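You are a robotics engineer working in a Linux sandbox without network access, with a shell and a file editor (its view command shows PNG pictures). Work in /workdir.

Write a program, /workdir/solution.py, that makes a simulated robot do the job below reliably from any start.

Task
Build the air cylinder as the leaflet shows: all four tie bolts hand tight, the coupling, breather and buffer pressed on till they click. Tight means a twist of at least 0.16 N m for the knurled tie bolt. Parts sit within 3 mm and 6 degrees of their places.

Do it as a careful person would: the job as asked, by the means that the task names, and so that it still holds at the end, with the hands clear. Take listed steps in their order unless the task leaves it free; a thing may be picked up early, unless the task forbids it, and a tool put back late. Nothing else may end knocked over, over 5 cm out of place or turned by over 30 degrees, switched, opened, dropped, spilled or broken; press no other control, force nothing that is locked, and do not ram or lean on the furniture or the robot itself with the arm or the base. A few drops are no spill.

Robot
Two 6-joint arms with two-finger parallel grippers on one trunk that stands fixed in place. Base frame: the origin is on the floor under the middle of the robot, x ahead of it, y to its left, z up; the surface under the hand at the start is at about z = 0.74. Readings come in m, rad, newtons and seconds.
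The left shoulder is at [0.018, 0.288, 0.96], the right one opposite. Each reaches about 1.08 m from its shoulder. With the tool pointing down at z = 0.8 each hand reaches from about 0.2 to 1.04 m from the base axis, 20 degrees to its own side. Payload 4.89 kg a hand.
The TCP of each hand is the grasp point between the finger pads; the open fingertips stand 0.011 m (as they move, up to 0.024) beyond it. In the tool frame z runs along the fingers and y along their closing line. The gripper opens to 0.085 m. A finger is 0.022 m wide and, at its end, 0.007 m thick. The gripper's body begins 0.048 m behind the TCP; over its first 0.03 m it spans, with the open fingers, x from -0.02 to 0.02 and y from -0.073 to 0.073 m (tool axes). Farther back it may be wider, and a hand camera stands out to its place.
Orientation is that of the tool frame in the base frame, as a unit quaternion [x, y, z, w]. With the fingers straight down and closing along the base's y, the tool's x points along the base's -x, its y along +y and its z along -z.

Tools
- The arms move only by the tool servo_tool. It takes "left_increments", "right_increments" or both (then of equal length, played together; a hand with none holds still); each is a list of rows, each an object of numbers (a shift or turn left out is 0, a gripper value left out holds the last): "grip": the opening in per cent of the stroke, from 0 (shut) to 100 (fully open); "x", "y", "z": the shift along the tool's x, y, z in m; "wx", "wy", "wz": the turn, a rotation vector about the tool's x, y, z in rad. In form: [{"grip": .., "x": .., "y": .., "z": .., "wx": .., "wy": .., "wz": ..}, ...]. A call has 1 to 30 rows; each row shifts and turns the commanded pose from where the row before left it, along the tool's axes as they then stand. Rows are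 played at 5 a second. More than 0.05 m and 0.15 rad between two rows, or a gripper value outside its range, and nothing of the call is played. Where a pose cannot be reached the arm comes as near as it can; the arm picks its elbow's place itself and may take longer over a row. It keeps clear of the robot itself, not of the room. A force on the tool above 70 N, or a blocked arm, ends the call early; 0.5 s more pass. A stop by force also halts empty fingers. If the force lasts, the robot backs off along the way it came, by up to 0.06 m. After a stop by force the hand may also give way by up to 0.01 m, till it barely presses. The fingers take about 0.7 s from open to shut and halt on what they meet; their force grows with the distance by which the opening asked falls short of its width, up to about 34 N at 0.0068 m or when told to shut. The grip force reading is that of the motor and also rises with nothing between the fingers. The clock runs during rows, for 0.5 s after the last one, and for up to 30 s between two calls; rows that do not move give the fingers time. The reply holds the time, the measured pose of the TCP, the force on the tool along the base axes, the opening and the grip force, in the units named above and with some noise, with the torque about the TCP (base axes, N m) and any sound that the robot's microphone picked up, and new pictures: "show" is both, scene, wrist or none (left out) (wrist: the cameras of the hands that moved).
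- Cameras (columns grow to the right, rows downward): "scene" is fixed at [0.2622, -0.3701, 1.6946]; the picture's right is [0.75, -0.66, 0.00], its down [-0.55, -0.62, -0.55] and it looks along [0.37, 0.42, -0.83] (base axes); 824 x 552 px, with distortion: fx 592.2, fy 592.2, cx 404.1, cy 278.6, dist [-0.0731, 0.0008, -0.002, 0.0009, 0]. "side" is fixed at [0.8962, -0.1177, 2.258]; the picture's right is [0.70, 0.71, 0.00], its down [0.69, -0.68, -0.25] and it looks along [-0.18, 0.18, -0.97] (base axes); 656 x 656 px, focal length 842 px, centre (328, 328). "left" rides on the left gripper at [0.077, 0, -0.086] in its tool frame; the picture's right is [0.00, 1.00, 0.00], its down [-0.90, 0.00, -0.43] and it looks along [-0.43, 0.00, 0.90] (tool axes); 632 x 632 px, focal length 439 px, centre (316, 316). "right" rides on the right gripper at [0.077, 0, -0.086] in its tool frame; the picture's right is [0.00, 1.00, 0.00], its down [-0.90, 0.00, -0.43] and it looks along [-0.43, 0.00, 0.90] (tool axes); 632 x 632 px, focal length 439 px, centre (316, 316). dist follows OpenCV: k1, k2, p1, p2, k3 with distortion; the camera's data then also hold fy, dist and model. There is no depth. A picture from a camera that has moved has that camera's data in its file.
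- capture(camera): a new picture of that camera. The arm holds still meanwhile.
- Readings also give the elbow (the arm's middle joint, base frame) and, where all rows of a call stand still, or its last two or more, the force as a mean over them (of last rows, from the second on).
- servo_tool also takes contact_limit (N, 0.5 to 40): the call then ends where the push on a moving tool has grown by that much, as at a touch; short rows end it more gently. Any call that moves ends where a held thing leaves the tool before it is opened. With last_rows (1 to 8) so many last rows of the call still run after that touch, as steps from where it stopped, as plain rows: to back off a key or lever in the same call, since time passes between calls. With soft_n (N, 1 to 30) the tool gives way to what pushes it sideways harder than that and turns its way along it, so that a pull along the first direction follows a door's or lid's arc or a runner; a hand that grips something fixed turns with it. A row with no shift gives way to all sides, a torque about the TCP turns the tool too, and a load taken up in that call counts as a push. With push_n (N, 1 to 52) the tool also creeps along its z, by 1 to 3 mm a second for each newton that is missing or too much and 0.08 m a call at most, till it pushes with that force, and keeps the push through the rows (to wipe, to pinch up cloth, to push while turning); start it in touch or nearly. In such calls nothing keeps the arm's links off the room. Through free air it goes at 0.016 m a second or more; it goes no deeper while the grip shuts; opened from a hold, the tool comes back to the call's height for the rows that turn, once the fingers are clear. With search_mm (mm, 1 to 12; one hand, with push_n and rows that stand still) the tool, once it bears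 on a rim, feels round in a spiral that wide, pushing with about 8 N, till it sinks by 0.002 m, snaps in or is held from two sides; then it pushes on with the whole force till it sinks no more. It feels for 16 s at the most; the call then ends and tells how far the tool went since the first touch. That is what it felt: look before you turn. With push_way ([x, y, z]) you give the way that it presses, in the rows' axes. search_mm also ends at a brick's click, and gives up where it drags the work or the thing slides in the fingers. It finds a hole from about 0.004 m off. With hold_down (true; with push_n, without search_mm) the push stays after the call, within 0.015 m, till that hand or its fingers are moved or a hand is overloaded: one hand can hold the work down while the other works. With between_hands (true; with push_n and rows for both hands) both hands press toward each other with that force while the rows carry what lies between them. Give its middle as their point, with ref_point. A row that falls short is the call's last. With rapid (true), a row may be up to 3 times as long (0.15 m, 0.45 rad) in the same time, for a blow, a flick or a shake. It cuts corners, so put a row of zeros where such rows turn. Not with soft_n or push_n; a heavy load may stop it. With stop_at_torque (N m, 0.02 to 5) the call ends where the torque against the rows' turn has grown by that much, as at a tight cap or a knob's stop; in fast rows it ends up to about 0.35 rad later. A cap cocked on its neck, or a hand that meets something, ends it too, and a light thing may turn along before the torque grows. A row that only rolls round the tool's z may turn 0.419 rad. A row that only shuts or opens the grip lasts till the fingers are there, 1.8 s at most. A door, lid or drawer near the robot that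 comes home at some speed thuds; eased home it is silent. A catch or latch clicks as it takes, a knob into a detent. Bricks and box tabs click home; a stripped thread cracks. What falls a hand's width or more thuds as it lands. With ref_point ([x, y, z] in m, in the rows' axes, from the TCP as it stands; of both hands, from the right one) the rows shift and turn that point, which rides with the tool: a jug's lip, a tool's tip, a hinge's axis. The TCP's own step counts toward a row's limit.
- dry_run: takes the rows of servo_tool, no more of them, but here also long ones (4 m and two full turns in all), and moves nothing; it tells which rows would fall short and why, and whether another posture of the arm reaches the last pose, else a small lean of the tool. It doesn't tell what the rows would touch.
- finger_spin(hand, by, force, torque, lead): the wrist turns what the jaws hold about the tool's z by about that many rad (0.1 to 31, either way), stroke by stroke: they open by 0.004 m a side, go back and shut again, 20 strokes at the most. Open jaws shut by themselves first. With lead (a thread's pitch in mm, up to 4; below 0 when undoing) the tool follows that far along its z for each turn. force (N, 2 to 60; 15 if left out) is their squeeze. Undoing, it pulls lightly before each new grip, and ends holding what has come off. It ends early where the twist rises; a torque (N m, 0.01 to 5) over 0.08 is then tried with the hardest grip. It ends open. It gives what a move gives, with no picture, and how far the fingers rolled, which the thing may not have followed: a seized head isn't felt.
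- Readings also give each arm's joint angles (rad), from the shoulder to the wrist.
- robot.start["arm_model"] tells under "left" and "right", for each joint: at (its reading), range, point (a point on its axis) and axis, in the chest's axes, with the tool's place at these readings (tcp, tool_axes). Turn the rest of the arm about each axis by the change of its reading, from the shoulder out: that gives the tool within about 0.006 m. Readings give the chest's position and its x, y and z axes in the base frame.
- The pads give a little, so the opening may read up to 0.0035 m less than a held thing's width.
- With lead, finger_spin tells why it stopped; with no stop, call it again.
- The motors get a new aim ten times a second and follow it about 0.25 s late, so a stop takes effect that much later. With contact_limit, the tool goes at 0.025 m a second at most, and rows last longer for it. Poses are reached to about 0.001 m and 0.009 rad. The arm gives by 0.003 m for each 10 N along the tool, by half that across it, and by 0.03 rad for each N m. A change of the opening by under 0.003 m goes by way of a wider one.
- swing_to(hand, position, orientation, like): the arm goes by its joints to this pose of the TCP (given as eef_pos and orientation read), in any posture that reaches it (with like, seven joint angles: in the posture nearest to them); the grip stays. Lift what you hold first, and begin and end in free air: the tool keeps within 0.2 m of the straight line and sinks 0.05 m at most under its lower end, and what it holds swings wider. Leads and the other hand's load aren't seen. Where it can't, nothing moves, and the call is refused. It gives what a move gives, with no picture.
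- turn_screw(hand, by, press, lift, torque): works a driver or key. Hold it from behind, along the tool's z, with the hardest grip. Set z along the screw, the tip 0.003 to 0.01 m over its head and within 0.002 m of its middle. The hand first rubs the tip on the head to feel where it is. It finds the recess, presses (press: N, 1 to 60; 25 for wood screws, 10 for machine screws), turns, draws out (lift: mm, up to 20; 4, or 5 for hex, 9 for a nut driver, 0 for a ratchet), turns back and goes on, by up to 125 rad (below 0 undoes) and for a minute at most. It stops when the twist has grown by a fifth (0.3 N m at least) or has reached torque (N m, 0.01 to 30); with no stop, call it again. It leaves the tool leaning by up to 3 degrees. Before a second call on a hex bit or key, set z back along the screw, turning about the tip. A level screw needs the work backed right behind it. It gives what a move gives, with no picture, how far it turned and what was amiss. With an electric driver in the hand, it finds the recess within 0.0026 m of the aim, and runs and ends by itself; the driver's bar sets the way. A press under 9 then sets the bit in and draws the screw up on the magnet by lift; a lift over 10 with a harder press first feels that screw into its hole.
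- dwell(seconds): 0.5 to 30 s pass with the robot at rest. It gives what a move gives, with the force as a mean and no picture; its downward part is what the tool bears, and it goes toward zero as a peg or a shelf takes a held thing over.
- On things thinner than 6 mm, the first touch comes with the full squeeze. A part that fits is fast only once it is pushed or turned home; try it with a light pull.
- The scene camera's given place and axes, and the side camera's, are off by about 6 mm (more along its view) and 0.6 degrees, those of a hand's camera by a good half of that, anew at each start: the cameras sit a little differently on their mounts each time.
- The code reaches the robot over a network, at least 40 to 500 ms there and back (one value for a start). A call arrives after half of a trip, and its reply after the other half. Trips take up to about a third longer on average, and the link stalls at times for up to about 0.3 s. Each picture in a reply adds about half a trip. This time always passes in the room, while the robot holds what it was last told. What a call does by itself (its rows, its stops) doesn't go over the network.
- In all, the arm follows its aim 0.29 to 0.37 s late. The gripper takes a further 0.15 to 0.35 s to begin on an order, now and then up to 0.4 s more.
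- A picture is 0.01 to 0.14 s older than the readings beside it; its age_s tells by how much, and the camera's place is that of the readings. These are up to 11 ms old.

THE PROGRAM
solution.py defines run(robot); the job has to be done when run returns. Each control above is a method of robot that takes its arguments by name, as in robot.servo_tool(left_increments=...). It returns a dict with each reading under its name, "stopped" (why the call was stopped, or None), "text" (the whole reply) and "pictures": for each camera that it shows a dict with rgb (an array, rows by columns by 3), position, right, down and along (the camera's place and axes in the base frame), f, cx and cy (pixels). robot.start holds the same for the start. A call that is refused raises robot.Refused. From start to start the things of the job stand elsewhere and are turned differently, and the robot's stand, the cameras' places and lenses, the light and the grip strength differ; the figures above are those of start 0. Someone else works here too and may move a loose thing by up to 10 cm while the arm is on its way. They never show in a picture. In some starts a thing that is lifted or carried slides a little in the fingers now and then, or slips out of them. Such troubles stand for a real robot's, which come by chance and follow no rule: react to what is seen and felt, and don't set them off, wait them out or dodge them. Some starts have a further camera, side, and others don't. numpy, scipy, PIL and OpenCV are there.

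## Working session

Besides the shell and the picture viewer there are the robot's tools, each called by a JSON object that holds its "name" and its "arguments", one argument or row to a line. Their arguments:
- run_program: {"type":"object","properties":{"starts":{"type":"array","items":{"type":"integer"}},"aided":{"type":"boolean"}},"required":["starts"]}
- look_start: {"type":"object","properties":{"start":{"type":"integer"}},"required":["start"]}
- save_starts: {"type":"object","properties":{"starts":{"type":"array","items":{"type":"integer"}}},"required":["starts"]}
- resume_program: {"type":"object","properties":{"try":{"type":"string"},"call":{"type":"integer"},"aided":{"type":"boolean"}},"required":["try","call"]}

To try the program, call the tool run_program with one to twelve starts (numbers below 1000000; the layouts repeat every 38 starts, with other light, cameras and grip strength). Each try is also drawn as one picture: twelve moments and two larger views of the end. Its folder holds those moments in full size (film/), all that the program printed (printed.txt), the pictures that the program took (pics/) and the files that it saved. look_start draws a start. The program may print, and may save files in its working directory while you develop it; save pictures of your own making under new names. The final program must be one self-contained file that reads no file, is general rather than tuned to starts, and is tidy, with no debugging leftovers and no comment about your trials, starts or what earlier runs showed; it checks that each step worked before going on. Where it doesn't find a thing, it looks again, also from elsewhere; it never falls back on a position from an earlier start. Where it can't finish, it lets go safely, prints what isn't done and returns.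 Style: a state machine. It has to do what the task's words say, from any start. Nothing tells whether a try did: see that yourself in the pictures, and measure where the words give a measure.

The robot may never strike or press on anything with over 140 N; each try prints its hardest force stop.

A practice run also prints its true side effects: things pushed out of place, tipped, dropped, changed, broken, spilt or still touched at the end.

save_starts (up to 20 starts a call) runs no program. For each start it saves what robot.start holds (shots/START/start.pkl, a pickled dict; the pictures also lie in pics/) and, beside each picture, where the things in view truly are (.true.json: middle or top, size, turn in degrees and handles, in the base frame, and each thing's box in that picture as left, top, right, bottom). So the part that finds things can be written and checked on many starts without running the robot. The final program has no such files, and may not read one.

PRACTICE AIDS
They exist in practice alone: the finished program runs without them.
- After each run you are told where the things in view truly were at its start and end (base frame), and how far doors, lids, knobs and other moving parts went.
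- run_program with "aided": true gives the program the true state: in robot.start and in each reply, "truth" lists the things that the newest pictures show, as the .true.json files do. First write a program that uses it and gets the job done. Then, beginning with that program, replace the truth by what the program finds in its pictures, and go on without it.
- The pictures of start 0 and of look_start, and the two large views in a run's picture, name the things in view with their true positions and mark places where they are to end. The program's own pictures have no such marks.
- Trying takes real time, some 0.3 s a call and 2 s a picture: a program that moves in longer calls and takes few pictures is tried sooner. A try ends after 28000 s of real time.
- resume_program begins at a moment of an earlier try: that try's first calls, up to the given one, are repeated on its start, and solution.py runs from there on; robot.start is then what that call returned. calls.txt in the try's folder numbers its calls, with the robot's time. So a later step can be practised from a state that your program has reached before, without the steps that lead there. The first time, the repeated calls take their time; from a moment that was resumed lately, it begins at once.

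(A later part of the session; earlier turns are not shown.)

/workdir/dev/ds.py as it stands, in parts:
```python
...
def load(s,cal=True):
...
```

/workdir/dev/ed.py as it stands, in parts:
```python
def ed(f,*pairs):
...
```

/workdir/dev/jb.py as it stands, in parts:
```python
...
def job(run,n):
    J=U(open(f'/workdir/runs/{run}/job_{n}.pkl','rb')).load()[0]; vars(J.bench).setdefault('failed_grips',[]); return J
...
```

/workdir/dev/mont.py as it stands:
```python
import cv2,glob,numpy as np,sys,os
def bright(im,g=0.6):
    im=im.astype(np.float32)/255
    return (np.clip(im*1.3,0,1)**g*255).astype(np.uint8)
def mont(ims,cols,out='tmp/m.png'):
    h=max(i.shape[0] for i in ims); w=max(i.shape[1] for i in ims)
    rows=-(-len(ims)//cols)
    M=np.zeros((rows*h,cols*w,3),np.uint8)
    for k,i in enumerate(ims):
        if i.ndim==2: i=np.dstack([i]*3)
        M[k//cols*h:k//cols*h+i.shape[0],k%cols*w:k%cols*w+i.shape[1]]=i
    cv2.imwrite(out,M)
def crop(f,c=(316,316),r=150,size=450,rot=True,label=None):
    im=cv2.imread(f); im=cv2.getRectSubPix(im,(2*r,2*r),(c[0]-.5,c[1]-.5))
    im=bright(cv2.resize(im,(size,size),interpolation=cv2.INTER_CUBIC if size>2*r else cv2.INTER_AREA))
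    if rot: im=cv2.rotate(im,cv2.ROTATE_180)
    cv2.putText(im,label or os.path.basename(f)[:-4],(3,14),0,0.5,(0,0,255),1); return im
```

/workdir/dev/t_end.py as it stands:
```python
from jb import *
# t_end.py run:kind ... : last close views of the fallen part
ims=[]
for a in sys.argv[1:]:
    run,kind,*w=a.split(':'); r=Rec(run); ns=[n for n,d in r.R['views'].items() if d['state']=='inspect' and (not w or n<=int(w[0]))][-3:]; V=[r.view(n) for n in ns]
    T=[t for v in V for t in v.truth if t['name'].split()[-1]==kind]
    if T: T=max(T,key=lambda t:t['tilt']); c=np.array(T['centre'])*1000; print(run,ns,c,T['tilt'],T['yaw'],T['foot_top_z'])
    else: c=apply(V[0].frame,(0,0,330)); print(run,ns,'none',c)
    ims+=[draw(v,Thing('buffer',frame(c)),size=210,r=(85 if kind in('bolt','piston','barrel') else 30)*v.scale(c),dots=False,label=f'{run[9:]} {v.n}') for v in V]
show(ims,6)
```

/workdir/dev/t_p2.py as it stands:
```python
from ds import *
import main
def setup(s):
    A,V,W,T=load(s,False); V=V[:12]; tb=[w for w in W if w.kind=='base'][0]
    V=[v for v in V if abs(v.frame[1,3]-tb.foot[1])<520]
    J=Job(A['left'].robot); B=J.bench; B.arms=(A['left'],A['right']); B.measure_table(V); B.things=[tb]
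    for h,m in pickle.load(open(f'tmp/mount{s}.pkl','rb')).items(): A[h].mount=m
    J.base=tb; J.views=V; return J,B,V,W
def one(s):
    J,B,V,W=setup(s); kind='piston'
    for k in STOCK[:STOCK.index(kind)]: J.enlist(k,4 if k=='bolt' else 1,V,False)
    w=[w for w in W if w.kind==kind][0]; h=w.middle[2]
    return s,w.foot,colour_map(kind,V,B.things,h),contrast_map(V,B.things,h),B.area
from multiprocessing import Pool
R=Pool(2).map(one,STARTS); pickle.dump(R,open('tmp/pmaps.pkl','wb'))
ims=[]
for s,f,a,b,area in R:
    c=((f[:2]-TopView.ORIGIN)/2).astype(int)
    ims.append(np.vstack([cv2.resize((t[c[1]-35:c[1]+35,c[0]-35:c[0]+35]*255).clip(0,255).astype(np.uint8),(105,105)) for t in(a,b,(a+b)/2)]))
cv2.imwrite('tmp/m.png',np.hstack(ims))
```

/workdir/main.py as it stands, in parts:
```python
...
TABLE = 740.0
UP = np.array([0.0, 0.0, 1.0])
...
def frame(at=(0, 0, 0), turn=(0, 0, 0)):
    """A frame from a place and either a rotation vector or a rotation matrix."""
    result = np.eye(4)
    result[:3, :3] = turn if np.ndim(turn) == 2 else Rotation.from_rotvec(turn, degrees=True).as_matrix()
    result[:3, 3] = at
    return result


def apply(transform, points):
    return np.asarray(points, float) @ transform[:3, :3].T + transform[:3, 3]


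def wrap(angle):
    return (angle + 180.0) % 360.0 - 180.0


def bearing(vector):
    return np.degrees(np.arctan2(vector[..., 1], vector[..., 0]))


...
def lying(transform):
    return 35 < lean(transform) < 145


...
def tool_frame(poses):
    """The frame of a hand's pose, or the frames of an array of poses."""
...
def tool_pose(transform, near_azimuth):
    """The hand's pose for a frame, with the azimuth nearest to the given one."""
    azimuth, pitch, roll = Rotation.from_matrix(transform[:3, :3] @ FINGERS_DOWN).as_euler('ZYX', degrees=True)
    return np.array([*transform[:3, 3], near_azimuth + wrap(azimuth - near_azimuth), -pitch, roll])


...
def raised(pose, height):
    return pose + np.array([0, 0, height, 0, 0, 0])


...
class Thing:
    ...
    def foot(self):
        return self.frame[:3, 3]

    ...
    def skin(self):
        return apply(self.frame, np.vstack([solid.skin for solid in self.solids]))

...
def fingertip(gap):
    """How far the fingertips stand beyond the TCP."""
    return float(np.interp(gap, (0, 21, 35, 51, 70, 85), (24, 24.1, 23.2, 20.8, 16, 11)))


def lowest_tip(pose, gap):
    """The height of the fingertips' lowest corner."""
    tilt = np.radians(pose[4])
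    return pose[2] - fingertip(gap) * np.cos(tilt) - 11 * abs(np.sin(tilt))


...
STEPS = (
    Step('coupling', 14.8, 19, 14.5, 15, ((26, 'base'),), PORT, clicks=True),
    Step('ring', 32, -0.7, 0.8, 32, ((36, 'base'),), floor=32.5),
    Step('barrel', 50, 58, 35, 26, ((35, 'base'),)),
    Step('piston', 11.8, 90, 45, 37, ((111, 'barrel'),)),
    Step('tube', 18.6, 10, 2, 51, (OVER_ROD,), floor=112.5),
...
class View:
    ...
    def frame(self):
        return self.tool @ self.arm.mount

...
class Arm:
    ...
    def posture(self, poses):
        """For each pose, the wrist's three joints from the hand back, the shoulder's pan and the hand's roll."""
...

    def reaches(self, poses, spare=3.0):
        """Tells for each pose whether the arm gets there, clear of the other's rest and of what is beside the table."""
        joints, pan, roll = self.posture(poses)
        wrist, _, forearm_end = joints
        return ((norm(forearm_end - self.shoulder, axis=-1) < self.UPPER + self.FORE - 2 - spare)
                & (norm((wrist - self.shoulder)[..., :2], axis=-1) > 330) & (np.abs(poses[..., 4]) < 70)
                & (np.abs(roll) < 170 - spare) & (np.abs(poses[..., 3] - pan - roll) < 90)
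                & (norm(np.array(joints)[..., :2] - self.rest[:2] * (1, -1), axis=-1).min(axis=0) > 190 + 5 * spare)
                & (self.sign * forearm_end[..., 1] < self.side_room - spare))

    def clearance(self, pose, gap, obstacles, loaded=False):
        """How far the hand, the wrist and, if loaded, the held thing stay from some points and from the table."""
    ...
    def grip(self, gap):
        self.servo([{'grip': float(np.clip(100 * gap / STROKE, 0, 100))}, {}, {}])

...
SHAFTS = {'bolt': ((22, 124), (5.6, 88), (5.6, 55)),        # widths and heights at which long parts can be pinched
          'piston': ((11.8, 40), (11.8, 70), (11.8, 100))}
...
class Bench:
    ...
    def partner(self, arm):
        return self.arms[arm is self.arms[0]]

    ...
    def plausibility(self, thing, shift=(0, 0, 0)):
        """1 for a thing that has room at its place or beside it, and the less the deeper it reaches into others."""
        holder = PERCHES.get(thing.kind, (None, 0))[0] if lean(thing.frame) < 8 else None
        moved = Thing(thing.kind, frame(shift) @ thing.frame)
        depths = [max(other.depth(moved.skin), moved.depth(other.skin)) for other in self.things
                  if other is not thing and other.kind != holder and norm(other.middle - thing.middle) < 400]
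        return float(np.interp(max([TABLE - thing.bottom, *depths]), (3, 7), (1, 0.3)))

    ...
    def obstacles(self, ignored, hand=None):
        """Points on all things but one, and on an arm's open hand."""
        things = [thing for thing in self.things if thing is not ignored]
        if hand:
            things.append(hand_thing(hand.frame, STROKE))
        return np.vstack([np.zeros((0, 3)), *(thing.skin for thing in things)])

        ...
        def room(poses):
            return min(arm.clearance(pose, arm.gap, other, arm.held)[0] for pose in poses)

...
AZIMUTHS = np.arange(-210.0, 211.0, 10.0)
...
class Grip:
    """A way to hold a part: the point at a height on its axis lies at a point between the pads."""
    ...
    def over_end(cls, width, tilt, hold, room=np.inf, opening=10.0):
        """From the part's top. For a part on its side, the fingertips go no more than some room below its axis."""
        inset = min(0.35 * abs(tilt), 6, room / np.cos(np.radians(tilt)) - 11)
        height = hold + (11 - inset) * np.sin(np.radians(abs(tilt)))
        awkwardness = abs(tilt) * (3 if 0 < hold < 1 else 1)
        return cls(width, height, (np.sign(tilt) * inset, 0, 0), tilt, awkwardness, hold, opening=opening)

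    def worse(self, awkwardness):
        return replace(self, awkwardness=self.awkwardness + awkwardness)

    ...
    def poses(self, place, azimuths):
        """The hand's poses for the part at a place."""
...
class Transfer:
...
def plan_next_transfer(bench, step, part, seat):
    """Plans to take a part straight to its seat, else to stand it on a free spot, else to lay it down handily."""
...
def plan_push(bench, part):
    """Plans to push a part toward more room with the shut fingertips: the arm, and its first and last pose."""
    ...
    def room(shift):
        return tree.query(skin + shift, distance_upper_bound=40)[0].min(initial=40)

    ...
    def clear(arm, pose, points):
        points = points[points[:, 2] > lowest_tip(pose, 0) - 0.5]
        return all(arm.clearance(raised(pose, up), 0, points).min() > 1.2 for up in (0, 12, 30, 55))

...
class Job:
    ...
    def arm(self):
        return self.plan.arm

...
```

```bash
cd /workdir; cat src/b_models.py | sed -n 60,215p; cd dev; cat ../src/*.py > ../main.py; python t_end.py 023_start1:bush
```

```text
            cut = -(self.planes[:, :3] @ origin + self.planes[:, 3]) / slope
            enter = np.where(slope < 0, cut, -np.inf).max(axis=1)
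            leave = np.where(slope > 0, cut, np.inf).min(axis=1)
            hollow = norm((origin + enter[:, None] * rays[near])[:, :2], axis=1) < self.bore
            distance[near] = np.where((enter > 0) & (enter < leave), np.where(hollow, leave, enter), np.inf)
        return distance


def mark(paint, z, half, **options):
    """A hole or a printed patch on a face."""
    return Solid(paint, z, z + 0.05, half, **options)


BOLT_HOLES = ((30, 30), (-30, -30), (30, -30), (-30, 30))
PORT, VENT = (-54, 0), (-31, 0)
LEANING = (0, -60, 0)

# Each shape stands on z = 0 and begins with its most striking solid.
SHAPES = {
    'base': [Solid('slate', 2, 10, (65, 75), 8, at=(-5, 0)),
             Solid('bright', 10, 26, 40, 6),
             Solid('bright', 10, 26, (14, 12), 3, at=(-52, 0)),
             mark('bright', 10.1, (4.6, 20.05), corner=0.1, at=(-58, 40)),
             Solid('bright', 26, 32, 21.7),
             Solid('bright', 32, 36, 4.5)],
    'ring': [Solid('orange', 0, 5, 16), mark('any', 5, 5)],
    'coupling': [Solid('green', 31.5, 36, 6.9), Solid('steel', 18, 31.5, 7.4), Solid('brass', 10, 18, 8.7),
                 Solid('brass', 0, 10, 3.8), mark('any', 36, 3.3)],
    'barrel': [Solid('glass', 0, 85, 25, bore=22)],
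    'piston': [Solid('steel', 9.5, 14, 21.6), Solid('black', 4.5, 9.5, 21.7), Solid('steel', 0, 4.5, 21.6),
               Solid('steel', 14, 116, 5.9, bevel=1)],
    'tube': [Solid('red', 0, 22, 9.3), mark('any', 22, 6.4)],
    'spring': [Solid('coil', 0, 53.5, 14.6, bevel=1)],
    'head': [Solid('blue', 6, 18, 40, 6), Solid('blue', 18, 30, 19), Solid('blue', 0, 6, 21.7),
             mark('any', 30, 9.5), mark('any', 18, 4.5, at=VENT), *(mark('any', 18, 4, at=at) for at in BOLT_HOLES)],
    'vent': [mark('any', 18, 4.5, at=VENT)],
    'bush': [Solid('bronze', 12, 17, 12.5), Solid('bronze', 0, 12, 8.7), mark('any', 17, 6.4)],
    'bolt': [Solid('brass', 114, 128, 10.9, bevel=1.2), Solid('brass', 102, 114, 6.1, bevel=0.7),
             Solid('polished', 0, 102, 2.8)],
    'breather': [Solid('bronze', 16, 23, 7.4), Solid('bronze', 23, 31, 7.4, taper=2.6),
                 Solid('brass', 10, 16, 8.7), Solid('brass', 0, 10, 3.8)],
    'buffer': [Solid('black', 0, 16, 11, bevel=1)],
    'board': [Solid('wood', 0, 16.3, (30, 120), 3)],
    'stand': [Solid('wood', 0, 50, (35, 100), 3)],
    'leaflet': [mark('blue', 0.2, 21.3, corner=3, at=(53, -151.5), turn=LEANING),
                mark('slate', 0.1, (34.3, 39.5), corner=4, at=(50.5, -151.5), turn=LEANING),
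                Solid('any', -4, 0, (152.5, 211), 0.5, at=(152.5, 0), turn=LEANING),
                Solid('any', 0, 3, (95, 211), 0.5, at=(98, 0))],
}


class Thing:
    """A shape at a place."""

    def __init__(self, kind, place, solids=None):
        self.kind, self.frame = kind, place
        self.solids = solids or SHAPES[kind]

    @property
    def foot(self):
        return self.frame[:3, 3]

    @property
    def middle(self):
        return apply(self.frame, self.solids[0].middle)

    @property
    def corners(self):
        return apply(self.frame, np.vstack([solid.corners for solid in self.solids]))

    @property
    def top(self):
        return self.corners[:, 2].max()

    @property
    def bottom(self):
        return self.corners[:, 2].min()

    @property
    def skin(self):
        return apply(self.frame, np.vstack([solid.skin for solid in self.solids]))

    def turn_over(self):
        length = max(solid.corners[:, 2].max() for solid in self.solids)
        self.frame = self.frame @ frame(length * UP, (0, 180, 0))

    def depth(self, points):
        """How deep the deepest of some points lies inside the thing."""
        local = apply(inv(self.frame), points[norm(points - self.middle, axis=1) < 130])
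        return max(-(local @ solid.planes[:, :3].T + solid.planes[:, 3]).max(axis=1).min(initial=0)
                   for solid in self.solids)


def fingertip(gap):
    """How far the fingertips stand beyond the TCP."""
    return float(np.interp(gap, (0, 21, 35, 51, 70, 85), (24, 24.1, 23.2, 20.8, 16, 11)))


def lowest_tip(pose, gap):
    """The height of the fingertips' lowest corner."""
    tilt = np.radians(pose[4])
    return pose[2] - fingertip(gap) * np.cos(tilt) - 11 * abs(np.sin(tilt))


def hand_boxes(gap):
    """The hand as boxes in the tool frame: their low and high corners."""
    side, tip = gap / 2, fingertip(gap)
    finger = [((-11, side, tip - 38), (11, side + 7.5, tip)),
              ((-8, side + 7, tip - 40), (8, side + 13.5, tip - 6)),
              ((-15, side, tip - 50), (15, side + 18, tip - 36)),
              ((-20, side, tip - 66), (20, side + 27, tip - 44)),
              ((-20, 0, -102), (20, max(65, side + 33), tip - 58))]
    mirrored = [((low[0], -high[1], low[2]), (high[0], -low[1], high[2])) for low, high in finger]
    body = [((-57, -40, -125), (40, 40, -80)), ((30, -22, -120), (102, 22, -78)), ((-60, -60, -300), (60, 60, -125))]
    return np.array(finger + mirrored + body, float)


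def hand_thing(tool, gap):
    solids = [Solid('black', low[2], high[2], (high - low)[:2] / 2, 0.1, at=(high + low)[:2] / 2)
              for low, high in hand_boxes(gap)]
    return Thing('hand', tool, solids)


# ---------------------------------------------------------------- the leaflet's steps

@dataclass(frozen=True)
class Step:
    """Fitting one part. Heights on the cylinder count from the table."""

    kind: str
    width: float            # between the fingers
    hold: float             # height of the fingertips over the part's foot
    waist: float            # the same for picking it up when it has fallen over
    seat: float             # height of the part's foot in its place
    gates: tuple            # the heights at which it has to find a hole or a pin, each with whose that is
    at: tuple = (0, 0)
    floor: float = 0.0      # the fingertips stay above this height
    clicks: bool = False


OVER_ROD = (153, 'piston')
BOLTS = tuple(Step('bolt', 22, 115, 106, 25, ((123, 'head'), (26, 'base')), at) for at in BOLT_HOLES)
STEPS = (
    Step('coupling', 14.8, 19, 14.5, 15, ((26, 'base'),), PORT, clicks=True),
    Step('ring', 32, -0.7, 0.8, 32, ((36, 'base'),), floor=32.5),
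    Step('barrel', 50, 58, 35, 26, ((35, 'base'),)),
    Step('piston', 11.8, 90, 45, 37, ((111, 'barrel'),)),
    Step('tube', 18.6, 10, 2, 51, (OVER_ROD,), floor=112.5),
    Step('spring', 30, 41, 20, 51, (OVER_ROD,), floor=112.5),
    Step('head', 38, 19.5, 19.5, 105, (OVER_ROD, (111, 'barrel'))),
    Step('bush', 25, 11, 4, 123, (OVER_ROD,), floor=135.7),
    *BOLTS,
    Step('breather', 14.8, 17, 2.5, 112, ((123, 'head'),), VENT, floor=135.7, clicks=True),
    Step('buffer', 22, 6, 1.5, 144, (OVER_ROD,), clicks=True),
)

023_start1 [676, 678, 680] [ 870. -134.  748.] 0 -10.0 [0.74, 0.757]
```

View /workdir/tmp/m.png

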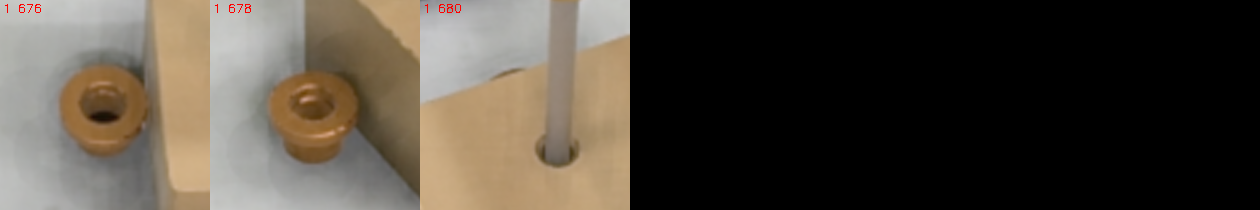

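```bash
cd /workdir; cp -r src tmp/src_023; cd dev; cat ed.py; cat > e_tmp.py <<'EOF'
from ed import ed
ed('d','''    def reaches(self, poses, spare=3.0):
''','''    def links(self, poses):
        """For each pose, points along the arm from the gripper's body to the elbow."""
        joints = self.posture(poses)[0]
        span = norm(joints[2] - self.shoulder, axis=-1, keepdims=True)
        out = (joints[2] - self.shoulder) / span
        over = UP - out * out[..., 2:]
        along = np.minimum((span ** 2 + self.UPPER ** 2 - self.FORE ** 2) / (2 * span), self.UPPER)
        over *= np.sqrt(self.UPPER ** 2 - along ** 2) / norm(over, axis=-1, keepdims=True)
        chain = (poses[..., :3] + joints[0]) / 2, *joints, self.shoulder + along * out + over
        return np.concatenate([np.linspace(a, b, 8, axis=-2) for a, b in zip(chain, chain[1:])], axis=-2)

    def elbow_room(self, poses, other):
        """For each pose, how far this arm's links stay from those of the other arm."""
        return cKDTree(other.links(other.pose)).query(self.links(poses))[0].min(axis=-1) - 2 * self.JOINT

    def stretched(self, poses, spare):
        return norm(self.posture(poses)[0][2] - self.shoulder, axis=-1) >= self.UPPER + self.FORE - 2 - spare

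    def reaches(self, poses, spare=3.0):
''','''        return ((norm(forearm_end - self.shoulder, axis=-1) < self.UPPER + self.FORE - 2 - spare)
''','''        return (~self.stretched(poses, spare)
''')
EOF
python e_tmp.py; cat ../src/*.py > ../main.py; cat > t_el.py <<'EOF'
from jb import *
import re
J=job('023_start10',sorted(int(re.findall(r'job_(\d+)',f)[0]) for f in glob.glob('../runs/023_start10/job_*'))[-1])
L,R=J.bench.arms
print(L.links(np.array([546.5,125.3,1100.9,0,0,0]))[-1])
J=job('023_start10',664); L,R=J.bench.arms; print(L.pose)
for p in ([610.1,-67.2,1013.6,-11.6,23.8,0],[606.6,-70.9,1017.3,-11.6,23.4,0],[630,-45,1000,-12,26,0]): print(R.elbow_room(np.array(p),L))
for run in sorted(glob.glob('../runs/02[23]_start*')):
    try: Rr=pickle.load(open(run+'/rec.pkl','rb'))
    except Exception: continue
    out=[]
    for n,v in Rr['views'].items():
        L.pose=tool_pose(v['hands'][0][0],0); p=tool_pose(v['hands'][1][0],0); out.append(R.elbow_room(p,L))
    print(run[8:],np.unique(np.round(out))[:8])
EOF
python t_el.py; grep -h "meet" ../runs/*/log.txt | cut -c1-200 | head
```

```text
def ed(f,*pairs):
    f='/workdir/src/'+[x for x in __import__('os').listdir('/workdir/src') if x.startswith(f+'_')][0]; s=open(f).read()
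    for a,b in zip(pairs[::2],pairs[1::2]):
        if isinstance(a,tuple):
            i=s.index(a[0]); j=s.index(a[1],i+1) if a[1] else len(s); s=s[:i]+b+s[j:]
        else:
            assert s.count(a)==1,(s.count(a),a); s=s.replace(a,b)
    open(f,'w').write(s)
[ 119.7  401.2 1380.4]
[ 877.3   53.9 1008.    60.3   59.6   -0.3]
-15.004560352716325
-12.91170607062918
-22.347733309895915
022_start0 [64. 67. 70. 71. 72. 73. 75. 77.]
022_start10 [67. 69. 70. 71. 72. 73. 75. 77.]
022_start13 [38. 40. 45. 47. 51. 52. 63. 64.]
022_start16 [64. 68. 73. 76. 77. 78. 80. 81.]
022_start19 [60. 61. 62. 64. 67. 74. 75. 77.]
022_start2 [52. 55. 59. 65. 66. 69. 70. 71.]
022_start24 [44. 48. 50. 53. 54. 61. 64. 65.]
022_start3 [51. 54. 58. 59. 61. 63. 64. 71.]
022_start7 [55. 57. 69. 71. 72. 74. 75. 76.]
022_start9 [54. 60. 62. 66. 68. 69. 70. 71.]
023_start0 [65. 72. 73. 74. 76. 77. 78. 79.]
023_start1 [62. 66. 71. 72. 73. 74. 78. 81.]
023_start10 [64. 68. 70. 71. 76. 77. 78. 80.]
023_start13 [36. 45. 47. 50. 53. 54. 62. 64.]
023_start16 [73. 75. 77. 78. 79. 80. 82. 83.]
023_start19 [50. 51. 59. 61. 66. 67. 70. 71.]
023_start2 [52. 55. 65. 69. 70. 71. 72. 73.]
023_start24 [45. 52. 56. 61. 64. 65. 67. 68.]
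023_start27 [61. 70. 71. 72. 73. 75. 76. 79.]
023_start3 [63. 64. 65. 66. 67. 68. 72. 73.]
023_start7 [56. 58. 68. 72. 75. 77. 78. 79.]
023_start9 [62. 63. 68. 69. 70. 71. 72. 73.]
   #625 r {} [ 606.6  -70.9 1017.3  -11.6   23.4   -0.4] F [-0.2 -0.5  0. ] T-0.03 gap 85.1 right hand out of reach, approached as far as the arm can: row 10 (row 10: the arm would meet the other arm;
   #629 r {} [ 605.6  -73.1 1014.7  -11.4   22.7   -0.2] F [ 0.3 -0.2 -0.5] T-0.02 gap 85.1 right hand out of reach, approached as far as the arm can: row 10 (row 10: the arm would meet the other arm;
   #665 r {} [ 610.1  -67.2 1013.6  -11.6   23.8   -0. ] F [ 0.1 -0.4  0.4] T-0.00 gap 85.1 right hand out of reach, approached as far as the arm can: row 10 (row 10: the arm would meet the other arm;
```

```bash
cd /workdir/dev; cat > e_tmp.py <<'EOF'
from ed import ed
ed('e','''                beyond[:4] &= arm.reaches(arm.aim, spare=-1)
''','''                beyond[:4] &= arm.reaches(arm.aim, spare=-1) | arm.stretched(poses[:4], 1)
''','''            return min(arm.clearance(pose, arm.gap, other, arm.held)[0] for pose in poses)
''','''            gaps = [arm.clearance(pose, arm.gap, other, arm.held)[0] for pose in poses]
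            return min(*gaps, *arm.elbow_room(np.array(poses), self.partner(arm)))
''','''"""A path that keeps off the other hand.''','''"""A path that keeps off the other arm.''',
'''        usable = arm.reaches(poses, spare=6) & (elevations > 14) & (elevations < 95)
''','''        usable = arm.reaches(poses, spare=6) & (arm.elbow_room(poses, self.partner(arm)) > 25)
        usable &= (elevations > 14) & (elevations < 95)
''',
('''    return [Grip.over_end(step.width, tilt, hold, opening=16)''','''def laying_grips'''),
'''    roomy = [Grip.over_end(step.width, tilt, hold, opening=16) for tilt in range(0, 56, 5)]
    narrow = [Grip.over_end(step.width, tilt, hold, opening=6).worse(50) for tilt in range(-40, 49, 8)]
    return roomy + narrow


''',
('''    spots = [centre + along * part.frame''','''def plan_turning'''),
'''    shaft = part.kind in SHAFTS
    levels = part.bottom + 1.5, max(part.top - 6, part.bottom + 2)
    tilts, turns = (0, 20, 35, 50, -30, -50), (0, 180, 90, -90, 45, -45, 135, -135)
    for shift, level, tilt, turn, offset, arm in itertools.product(
            shifts, levels, tilts, turns, (0, 30, -30, -50) if shaft else (0, 7, -7), bench.arms):
        spot = centre + offset * (part.frame[:3, 2] if shaft else np.cross(UP, shift) / norm(shift))
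        pose = np.array([0, 0, 0, wrap(bearing(shift) + turn), tilt, 0])
        pose[:3] = spot - apply(tool_frame(pose), (11 * np.sign(tilt), 0, fingertip(0)))
        pose, way = raised(pose, level - lowest_tip(pose, 0)), np.r_[shift, 0, 0, 0]
        if not arm.reaches(pose) or clear(arm, pose, skin) or not clear(arm, pose, obstacles):
            continue
        starts = pose - np.outer(np.arange(0.15, 1.3, 0.04), way)
        for start in itertools.islice((start for start in starts if clear(arm, start + 0.03 * way, skin)), 1):
            poses = np.linspace(start, start + way, 4)
            reached = arm.reaches(np.vstack([poses, raised(poses, 65)])).all()
            if reached and all(clear(arm, each, obstacles) for each in poses):
                return arm, poses[0], poses[-1]
    return None


''')
ed('f','''        self.plan = replace(self.plan, place_azimuth''','''        bench.failed_grips.append(self.plan.grip)
        self.plan = replace(self.plan, place_azimuth''')
EOF
python e_tmp.py; cat ../src/*.py > ../main.py; cat > t_p1.py <<'EOF'
from jb import *
import time,re
def jobs(run): return sorted(int(re.findall(r'job_(\d+)',f)[0]) for f in glob.glob(f'../runs/{run}/job_*'))
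print(jobs('023_start1'))
J=job('023_start1',428); b=J.bench; J.step=STEPS[7]
part=[t for t in b.things if t.kind=='bush'][0]; print(part.foot,[(t.kind,t.foot) for t in b.things if t.kind=='stand'])
t=time.time(); p=plan_next_transfer(b,J.step,part,J.seat); print(p and (p.arm.side,p.grip.tilt,p.pick_azimuth,p.final),time.time()-t)
t=time.time(); p=plan_push(b,part); print(p and (p[0].side,p[1],p[2]),time.time()-t)
EOF
python t_p1.py
```

```text
[50, 66, 77, 80, 95, 102, 105, 122, 131, 134, 153, 188, 208, 220, 223, 240, 250, 253, 267, 274, 277, 295, 312, 315, 332, 340, 341, 353, 387, 393, 428, 434, 469, 475, 510, 516, 551, 557, 592, 598, 633, 639, 674, 680]
[ 870.  -133.8  740. ] [('stand', array([ 867.5, -246.9,  740. ]))]
None 16.056310415267944
None 16.484609127044678
```

```bash
cd /workdir/dev; cat >> t_p1.py <<'EOF'
ob=b.obstacles(part); arm=b.arms[1]
print([(t.kind,t.foot.round()) for t in b.things if norm(t.foot-part.foot)<260])
print([round(b.plausibility(part,np.array([45*np.cos(a),45*np.sin(a),0])*.4),2) for a in np.radians(range(0,360,15))])
for tilt in (-40,-32,-24,-16,8,16,24,32,48):
    g=Grip.over_end(25,tilt,11,opening=6); best=[]
    for az in AZIMUTHS:
        p=g.poses(part.frame,az)
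        if not arm.reaches(p): continue
        r={t.kind:min(arm.clearance(raised(p,up),31,t.skin[t.skin[:,2]>lowest_tip(p,25)-.3])[0] for up in (0,25,55)) for t in sorted(b.things,key=lambda t:-norm(t.foot-part.foot)) if t is not part}
        best.append((min(r.values()),az,{k:round(v) for k,v in r.items() if v<3}))
    print(tilt,sorted(best,key=lambda e:-e[0])[:2])
EOF
sed -i 's/^t=time.time(); p=plan/#&/' t_p1.py; python t_p1.py | tail -11
```

```text
[('base', array([855.,   0., 740.])), ('leaflet', array([1012.,   16.,  740.])), ('stand', array([ 868., -247.,  740.])), ('board', array([ 771., -250.,  740.])), ('ring', array([856.,  -0., 772.])), ('head', array([855.,  -0., 845.])), ('barrel', array([855.,   0., 766.])), ('tube', array([855.,  -0., 790.])), ('coupling', array([802.,   0., 757.])), ('bolt', array([ 870., -274.,  746.])), ('bolt', array([ 864., -172.,  746.])), ('bolt', array([ 866., -222.,  746.])), ('bolt', array([ 871., -322.,  746.])), ('spring', array([855.,   1., 790.])), ('piston', array([854.,   0., 777.])), ('bush', array([ 870., -134.,  740.]))]
[1.0, 1.0, 1.0, 1.0, 1.0, 1.0, 1.0, 1.0, 1.0, 1.0, 1.0, 1.0, 1.0, 0.92, 0.3, 0.3, 0.3, 0.3, 0.3, 0.3, 0.3, 0.3, 0.3, 0.65]
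-40 [(np.float64(-4.3585084652945625), np.float64(150.0), {'head': -4, 'stand': -4}), (np.float64(-6.059169873245018), np.float64(160.0), {'stand': -6})]
-32 [(np.float64(-4.358508465294619), np.float64(150.0), {'head': 0, 'stand': -4}), (np.float64(-4.842087590441508), np.float64(170.0), {'bolt': -4, 'stand': -5})]
-24 [(np.float64(-2.4772213397453697), np.float64(140.0), {'bolt': 0, 'head': -1, 'stand': -2}), (np.float64(-4.322009736252767), np.float64(150.0), {'bolt': -2, 'stand': -4})]
-16 [(np.float64(-3.6791432076810224), np.float64(130.0), {'bolt': -4, 'stand': -2}), (np.float64(-4.742308736605537), np.float64(140.0), {'bolt': -5, 'stand': -2})]
8 [(np.float64(-13.051459102529407), np.float64(-110.0), {'bolt': -13, 'head': -12, 'stand': -1}), (np.float64(-13.32596589458501), np.float64(-120.0), {'bolt': -13, 'stand': -1})]
16 [(np.float64(-4.904670971561842), np.float64(-120.0), {'bolt': -5, 'stand': -1}), (np.float64(-8.97832684693924), np.float64(-50.0), {'bolt': -9, 'head': -1, 'stand': -2})]
24 [(np.float64(-3.0049458053840112), np.float64(-40.0), {'bolt': -3, 'head': 2, 'stand': -2}), (np.float64(-3.8630958428932445), np.float64(-50.0), {'bolt': -1, 'head': -4, 'stand': -2})]
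32 [(np.float64(-4.358508465294733), np.float64(-30.0), {'head': 0, 'stand': -4}), (np.float64(-4.842087590441508), np.float64(-10.0), {'bolt': -4, 'stand': -5})]
48 [(np.float64(-6.777473430518583), np.float64(-20.0), {'stand': -7}), (np.float64(-7.078717875489055), np.float64(-10.0), {'stand': -7})]
```

```bash
cd /workdir/dev; cat > e_tmp.py <<'EOF'
from ed import ed
ed('e',
('''    for shift, level, tilt, turn, offset, arm in''','''        if not arm.reaches(pose) or clear'''),
'''    offsets = (0, 30, -30, -50) if shaft else (0, 6, -6)
    for shift, roll, level, tilt, turn, offset, arm in itertools.product(
            shifts, (0, 22, -22), levels, tilts, turns, offsets, bench.arms):
        spot = centre + offset * (part.frame[:3, 2] if shaft else np.cross(UP, shift) / norm(shift))
        pose = np.array([0, 0, 0, wrap(bearing(shift) + turn), tilt, roll])
        pose[:3] = spot - apply(tool_frame(pose), (11 * np.sign(tilt), 0, fingertip(0)))
        pose, way = raised(pose, level + abs(roll) / 8 - lowest_tip(pose, 0)), np.r_[shift, 0, 0, 0]
''','''    skin, obstacles = part.skin, bench.obstacles(part)
''','''    skin, obstacles = part.skin, bench.obstacles(part)
    obstacles = obstacles[norm(obstacles - part.middle, axis=1) < 200 + 2 * (obstacles[:, 2] - TABLE)]
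''')
EOF
python e_tmp.py; cat ../src/*.py > ../main.py; head -8 t_p1.py | sed 's/^#t=time.time(); p=plan_push/t=time.time(); p=plan_push/' > t_p2.py; python t_p2.py | tail -1
```

```text
None 46.47309875488281
```

```bash
cd /workdir/dev; head -6 t_p1.py > t_p2.py; cat >> t_p2.py <<'EOF'
ob=b.obstacles(part); out=[]
c=part.foot+(0,0,8)
for arm in b.arms:
  for az in range(-180,180,15):
    for tilt in (0,20,35,50,-30,-50):
      for roll in (0,22,-22,35,-35):
        p=np.array([0,0,0,az,tilt,roll],float); p[:3]=c+(0,6,0)-apply(tool_frame(p),(11*np.sign(tilt),0,fingertip(0))); p=raised(p,751+abs(roll)/8-lowest_tip(p,0))
        if not arm.reaches(p): continue
        r=arm.clearance(p,0,ob[ob[:,2]>750])[0]
        out.append((round(r,1),arm.side,az,tilt,roll,p))
for o in sorted(out,key=lambda e:-e[0])[:12]:
    p=o[-1]; arm=b.arms[o[1]=='right']
    r={t.kind:[round(arm.clearance(raised(p,up),0,t.skin[t.skin[:,2]>750])[0]) for up in (0,12,30,55)] for t in sorted(b.things,key=lambda t:-norm(t.foot-part.foot))}
    print(o[:-1],{k:v for k,v in r.items() if min(v)<4})
EOF
python t_p2.py | tail -12
```

```text
(np.float64(6.8), 'left', 75, 0, -35) {'bush': [-1, 8, 21, 40]}
(np.float64(6.8), 'right', 75, 0, -35) {'bush': [-1, 8, 21, 40]}
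(np.float64(3.7), 'left', 45, 35, -35) {'bolt': [4, 1, -2, 8], 'bush': [0, 7, 18, 34]}
(np.float64(3.7), 'right', 45, 35, -35) {'bolt': [4, 1, -2, 8], 'bush': [0, 7, 18, 34]}
(np.float64(3.2), 'left', -135, -30, 35) {'bolt': [4, 1, -2, 9], 'head': [3, 11, 11, 10], 'bush': [0, 7, 18, 34]}
(np.float64(3.2), 'right', -135, -30, 35) {'bolt': [4, 1, -2, 9], 'head': [3, 11, 11, 10], 'bush': [0, 7, 18, 34]}
(np.float64(2.8), 'left', -150, -50, 35) {'head': [20, 13, 15, 3], 'stand': [3, 6, 10, 23], 'bush': [-1, 8, 20, 37]}
(np.float64(2.0), 'left', -165, -50, 22) {'head': [17, 15, 3, 6], 'stand': [2, 2, 7, 17], 'bush': [-2, 6, 19, 36]}
(np.float64(2.0), 'left', 15, 50, -22) {'head': [17, 15, 3, 6], 'stand': [2, 2, 7, 17], 'bush': [-2, 6, 19, 36]}
(np.float64(2.0), 'right', 15, 50, -22) {'head': [17, 15, 3, 6], 'stand': [2, 2, 7, 17], 'bush': [-2, 6, 19, 36]}
(np.float64(1.8), 'left', -45, 50, 22) {'stand': [2, 3, 5, 16], 'bush': [-2, 5, 17, 34]}
(np.float64(1.8), 'right', -45, 50, 22) {'stand': [2, 3, 5, 16], 'bush': [-2, 5, 17, 34]}
```

```bash
cd /workdir/dev; cat > e_tmp.py <<'EOF'
from ed import ed
ed('e',
('''    shifts = Rotation.from_rotvec(np.outer(range(0, 360, 15)''','''def plan_turning'''),
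'''    def touches():
        shaft = np.outer((0, 30, -30, -50), part.frame[:3, 2])
        offsets = shaft if part.kind in SHAFTS else [(0, 0, 0), *6 * compass[::6]]
        levels = part.bottom + 1.5, max(part.top - 6, part.bottom + 2)
        for level, offset, *turn, arm in itertools.product(
                levels, offsets, range(-180, 180, 15), (0, 20, 35, 50, -30, -50), (0, 35, -35), bench.arms):
            pose = np.array([0.0, 0, 0, *turn])
            pose[:3] = centre + offset - apply(tool_frame(pose), (11 * np.sign(pose[4]), 0, fingertip(0)))
            pose = raised(pose, level + abs(pose[5]) / 8 - lowest_tip(pose, 0))
            if arm.reaches(pose) and not clear(arm, pose, skin) and clear(arm, pose, obstacles):
                yield arm, pose, 3 * level + norm(offset) + abs(pose[4]) + 2 * abs(pose[5])

    compass = Rotation.from_rotvec(np.outer(range(0, 360, 15), UP), degrees=True).apply((1, 0, 0))
    shifts, options = filter(slides, np.vstack([45 * compass, 25 * compass])), list(touches())
    for shift in sorted(shifts, key=lambda shift: 0.4 * abs(centre[0] + shift[0] - 820) - room(shift) - norm(shift)):
        way = np.r_[shift, 0, 0, 0]
        options.sort(key=lambda option: option[2] + abs(wrap(4 * (option[1][3] - bearing(shift)))) / 2)
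        for arm, pose, _ in options[:200]:
            starts = pose - np.outer(np.arange(7, 60, 2), way / norm(way))
            behind = (start for start, inner in zip(starts[1:], starts) if clear(arm, inner, skin))
            for start in itertools.islice(behind, 1):
                poses = np.linspace(start, start + way, 4)
                reached = arm.reaches(np.vstack([poses, raised(poses, 65)])).all()
                if reached and all(clear(arm, each, obstacles) for each in poses):
                    return arm, poses[0], poses[-1]
    return None


''')
EOF
python e_tmp.py; cat ../src/*.py > ../main.py; head -8 t_p1.py | sed 's/^#t=time.time(); p=plan_push/t=time.time(); p=plan_push/' > t_p2.py; cat >> t_p2.py <<'EOF'
for run,n in (('023_start10',544),('022_start16',None)):
    J=job(run,n or jobs(run)[-2]); b=J.bench
    for part in [t for t in b.things if t.kind=='bolt' and lying(t.frame)]:
        t=time.time(); p=plan_push(b,part); print(part.foot,part.middle,p and (p[0].side,p[1],p[2]),time.time()-t)
EOF
python t_p2.py | tail -3
```

```text
('left', array([ 887.7, -124.2,  779.4,   75. ,    0. ,  -35. ]), array([ 842.7, -124.2,  779.4,   75. ,    0. ,  -35. ])) 18.382418394088745
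[939.9   2.2 748.3] [1041.1  -64.1  751.1] ('right', array([1010. ,  -28. ,  767.8, -150. ,  -30. ,    0. ]), array([ 971. ,  -50.5,  767.8, -150. ,  -30. ,    0. ])) 5.971500873565674
[1020.4   -4.7  743.5] [1013.3  115.8  751.3] ('left', array([1011.4,  142.1,  769.9, -105. ,    0. ,   35. ]), array([ 999.7,   98.7,  769.9, -105. ,    0. ,   35. ])) 7.306791543960571
```

```bash
cd /workdir; cat src/*.py > main.py; awk 'length>120{print FILENAME": "FNR": "$0}' src/*.py; python -m pyflakes main.py 2>&1 | head; (timeout 500 python dev/t_dry.py whole 2>&1 | tail -30)
```

```text
src/c_vision.py: 91:         """For each pixel the number of the solid seen there above a height, counting through things and hands; else -1."""
src/c_vision.py: 145:         inner, outer = np.split(self.cast(np.vstack([pixels - 0.8 * normals, pixels + 2 * normals]), [thing, *others]), 2)
src/c_vision.py: 160:         lines = np.linspace(np.clip(flat.min(axis=0), 0, self.size - 1), np.clip(flat.max(axis=0), 0, self.size - 1), 22)
src/e_bench.py: 159:                   for turn in Rotation.from_euler('ZYZ', turns, degrees=True).as_matrix() if score < SURE or length < 60]
src/f_job.py: 91:         for score, thing in self.likeliest(kind, self.views, any(self.setbacks.values())) if len(known()) < count else ():
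src/f_job.py: 92:             if score > least and len(known()) < count and all(norm(thing.middle - twin.middle) > 18 for twin in known()):
src/f_job.py: 323:         sides = sorted(wrap(arm.aim[3] + np.array([-120, -60, 60, 120])), key=lambda side: abs(side + watcher.sign * 45))
src/f_job.py: 337:                 short = arm.lower(raised(over, max(depth - height - 2, TABLE + step.floor - lowest_tip(over, step.width))))
python3.13: No module named pyflakes
0 coup:l0 ring:r0 barr:l0 pist:l0 tube:l0 spri:l0 head:l0 bush:r5 bolt:r15 bolt:r0 bolt:r10 bolt:r5 brea:r0 buff:l0 rows 2367 [] 22s
1 coup:r0 ring:r0 barr:l0 pist:l5 tube:l5 spri:l5 head:l5 bush:r10 bolt:r20 bolt:r0 bolt:r15 bolt:r10 brea:r0 buff:l5 rows 2388 [] 24s
2 coup:r5 ring:r0 barr:r0 pist:r0 tube:r10 spri:l20 head:l25 bush:r0 bolt:r10 bolt:r0 bolt:r5 bolt:r0 brea:r0 buff:r0 rows 2459 [] 28s
3 coup:r10 ring:l5 barr:l0 pist:l0 tube:l5 spri:l0 head:l0 bush:l15 bolt:r30 bolt:r10 bolt:r25 bolt:r20 brea:l0 buff:l0 rows 2442 [] 28s
7 coup:r0 ring:r0 barr:r20 pist:l0 tube:l0 spri:l0 head:l0 bush:r0 bolt:r10 bolt:r0 bolt:r5 bolt:r0 brea:r0 buff:r0 rows 2358 [] 20s
9 coup:r0 ring:r5 barr:l15 pist:r10 tube:l20 spri:l20 head:l40R0 head:l20 bush:r10 bolt:r25 bolt:r5 bolt:r20 bolt:r10 brea:r0 buff:r10 rows 2596 [] 34s
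10 coup:r0 ring:r10 barr:l0 pist:l5 tube:l0 spri:l0 head:l0 bush:r15 bolt:r30 bolt:r10 bolt:r25 bolt:r20 brea:r35 buff:l0 rows 2368 [] 26s
13 coup:l0 ring:l0 barr:l0 pist:l0 tube:l0 spri:l0 head:l0 bush:r20 bolt:l0 bolt:l5 bolt:l10 bolt:l15 brea:l10 buff:l0 rows 2478 ['REACH:inspect 0/11 [ 680. -367. 1027.    0.   -0.   -0.] r594 roll8 y-486'] 22s
16 coup:r0 ring:r0 barr:l0 pist:l0 tube:l0 spri:l0 head:r0 bush:r0 bolt:r15 bolt:r0 bolt:r10 bolt:r5 brea:r0 buff:r0 rows 2353 [] 24s
19 coup:r0 ring:r0 barr:r0 pist:r10 tube:r0 spri:l20 head:l15 bush:r0 bolt:r10 bolt:r0 bolt:r5 bolt:r0 brea:r0 buff:r40 rows 2426 ['CLOSE:approach:[ 1. 57.]@12/21', 'CLOSE:carry:[-1. 12.]@3/33'] 31s
24 coup:l0 ring:l0 barr:l0 pist:l0 tube:l0 spri:l0 head:l0 bush:r20 bolt:l5 bolt:l10 bolt:l15 bolt:l20 brea:r20 buff:l0 rows 2486 [] 23s
27 coup:l15 ring:r5 barr:l0 pist:l5 tube:l0 spri:l0 head:l0 bush:l0 bolt:l20 bolt:r5 bolt:r20 bolt:r15 brea:l0 buff:r10 rows 2433 [] 29s
```

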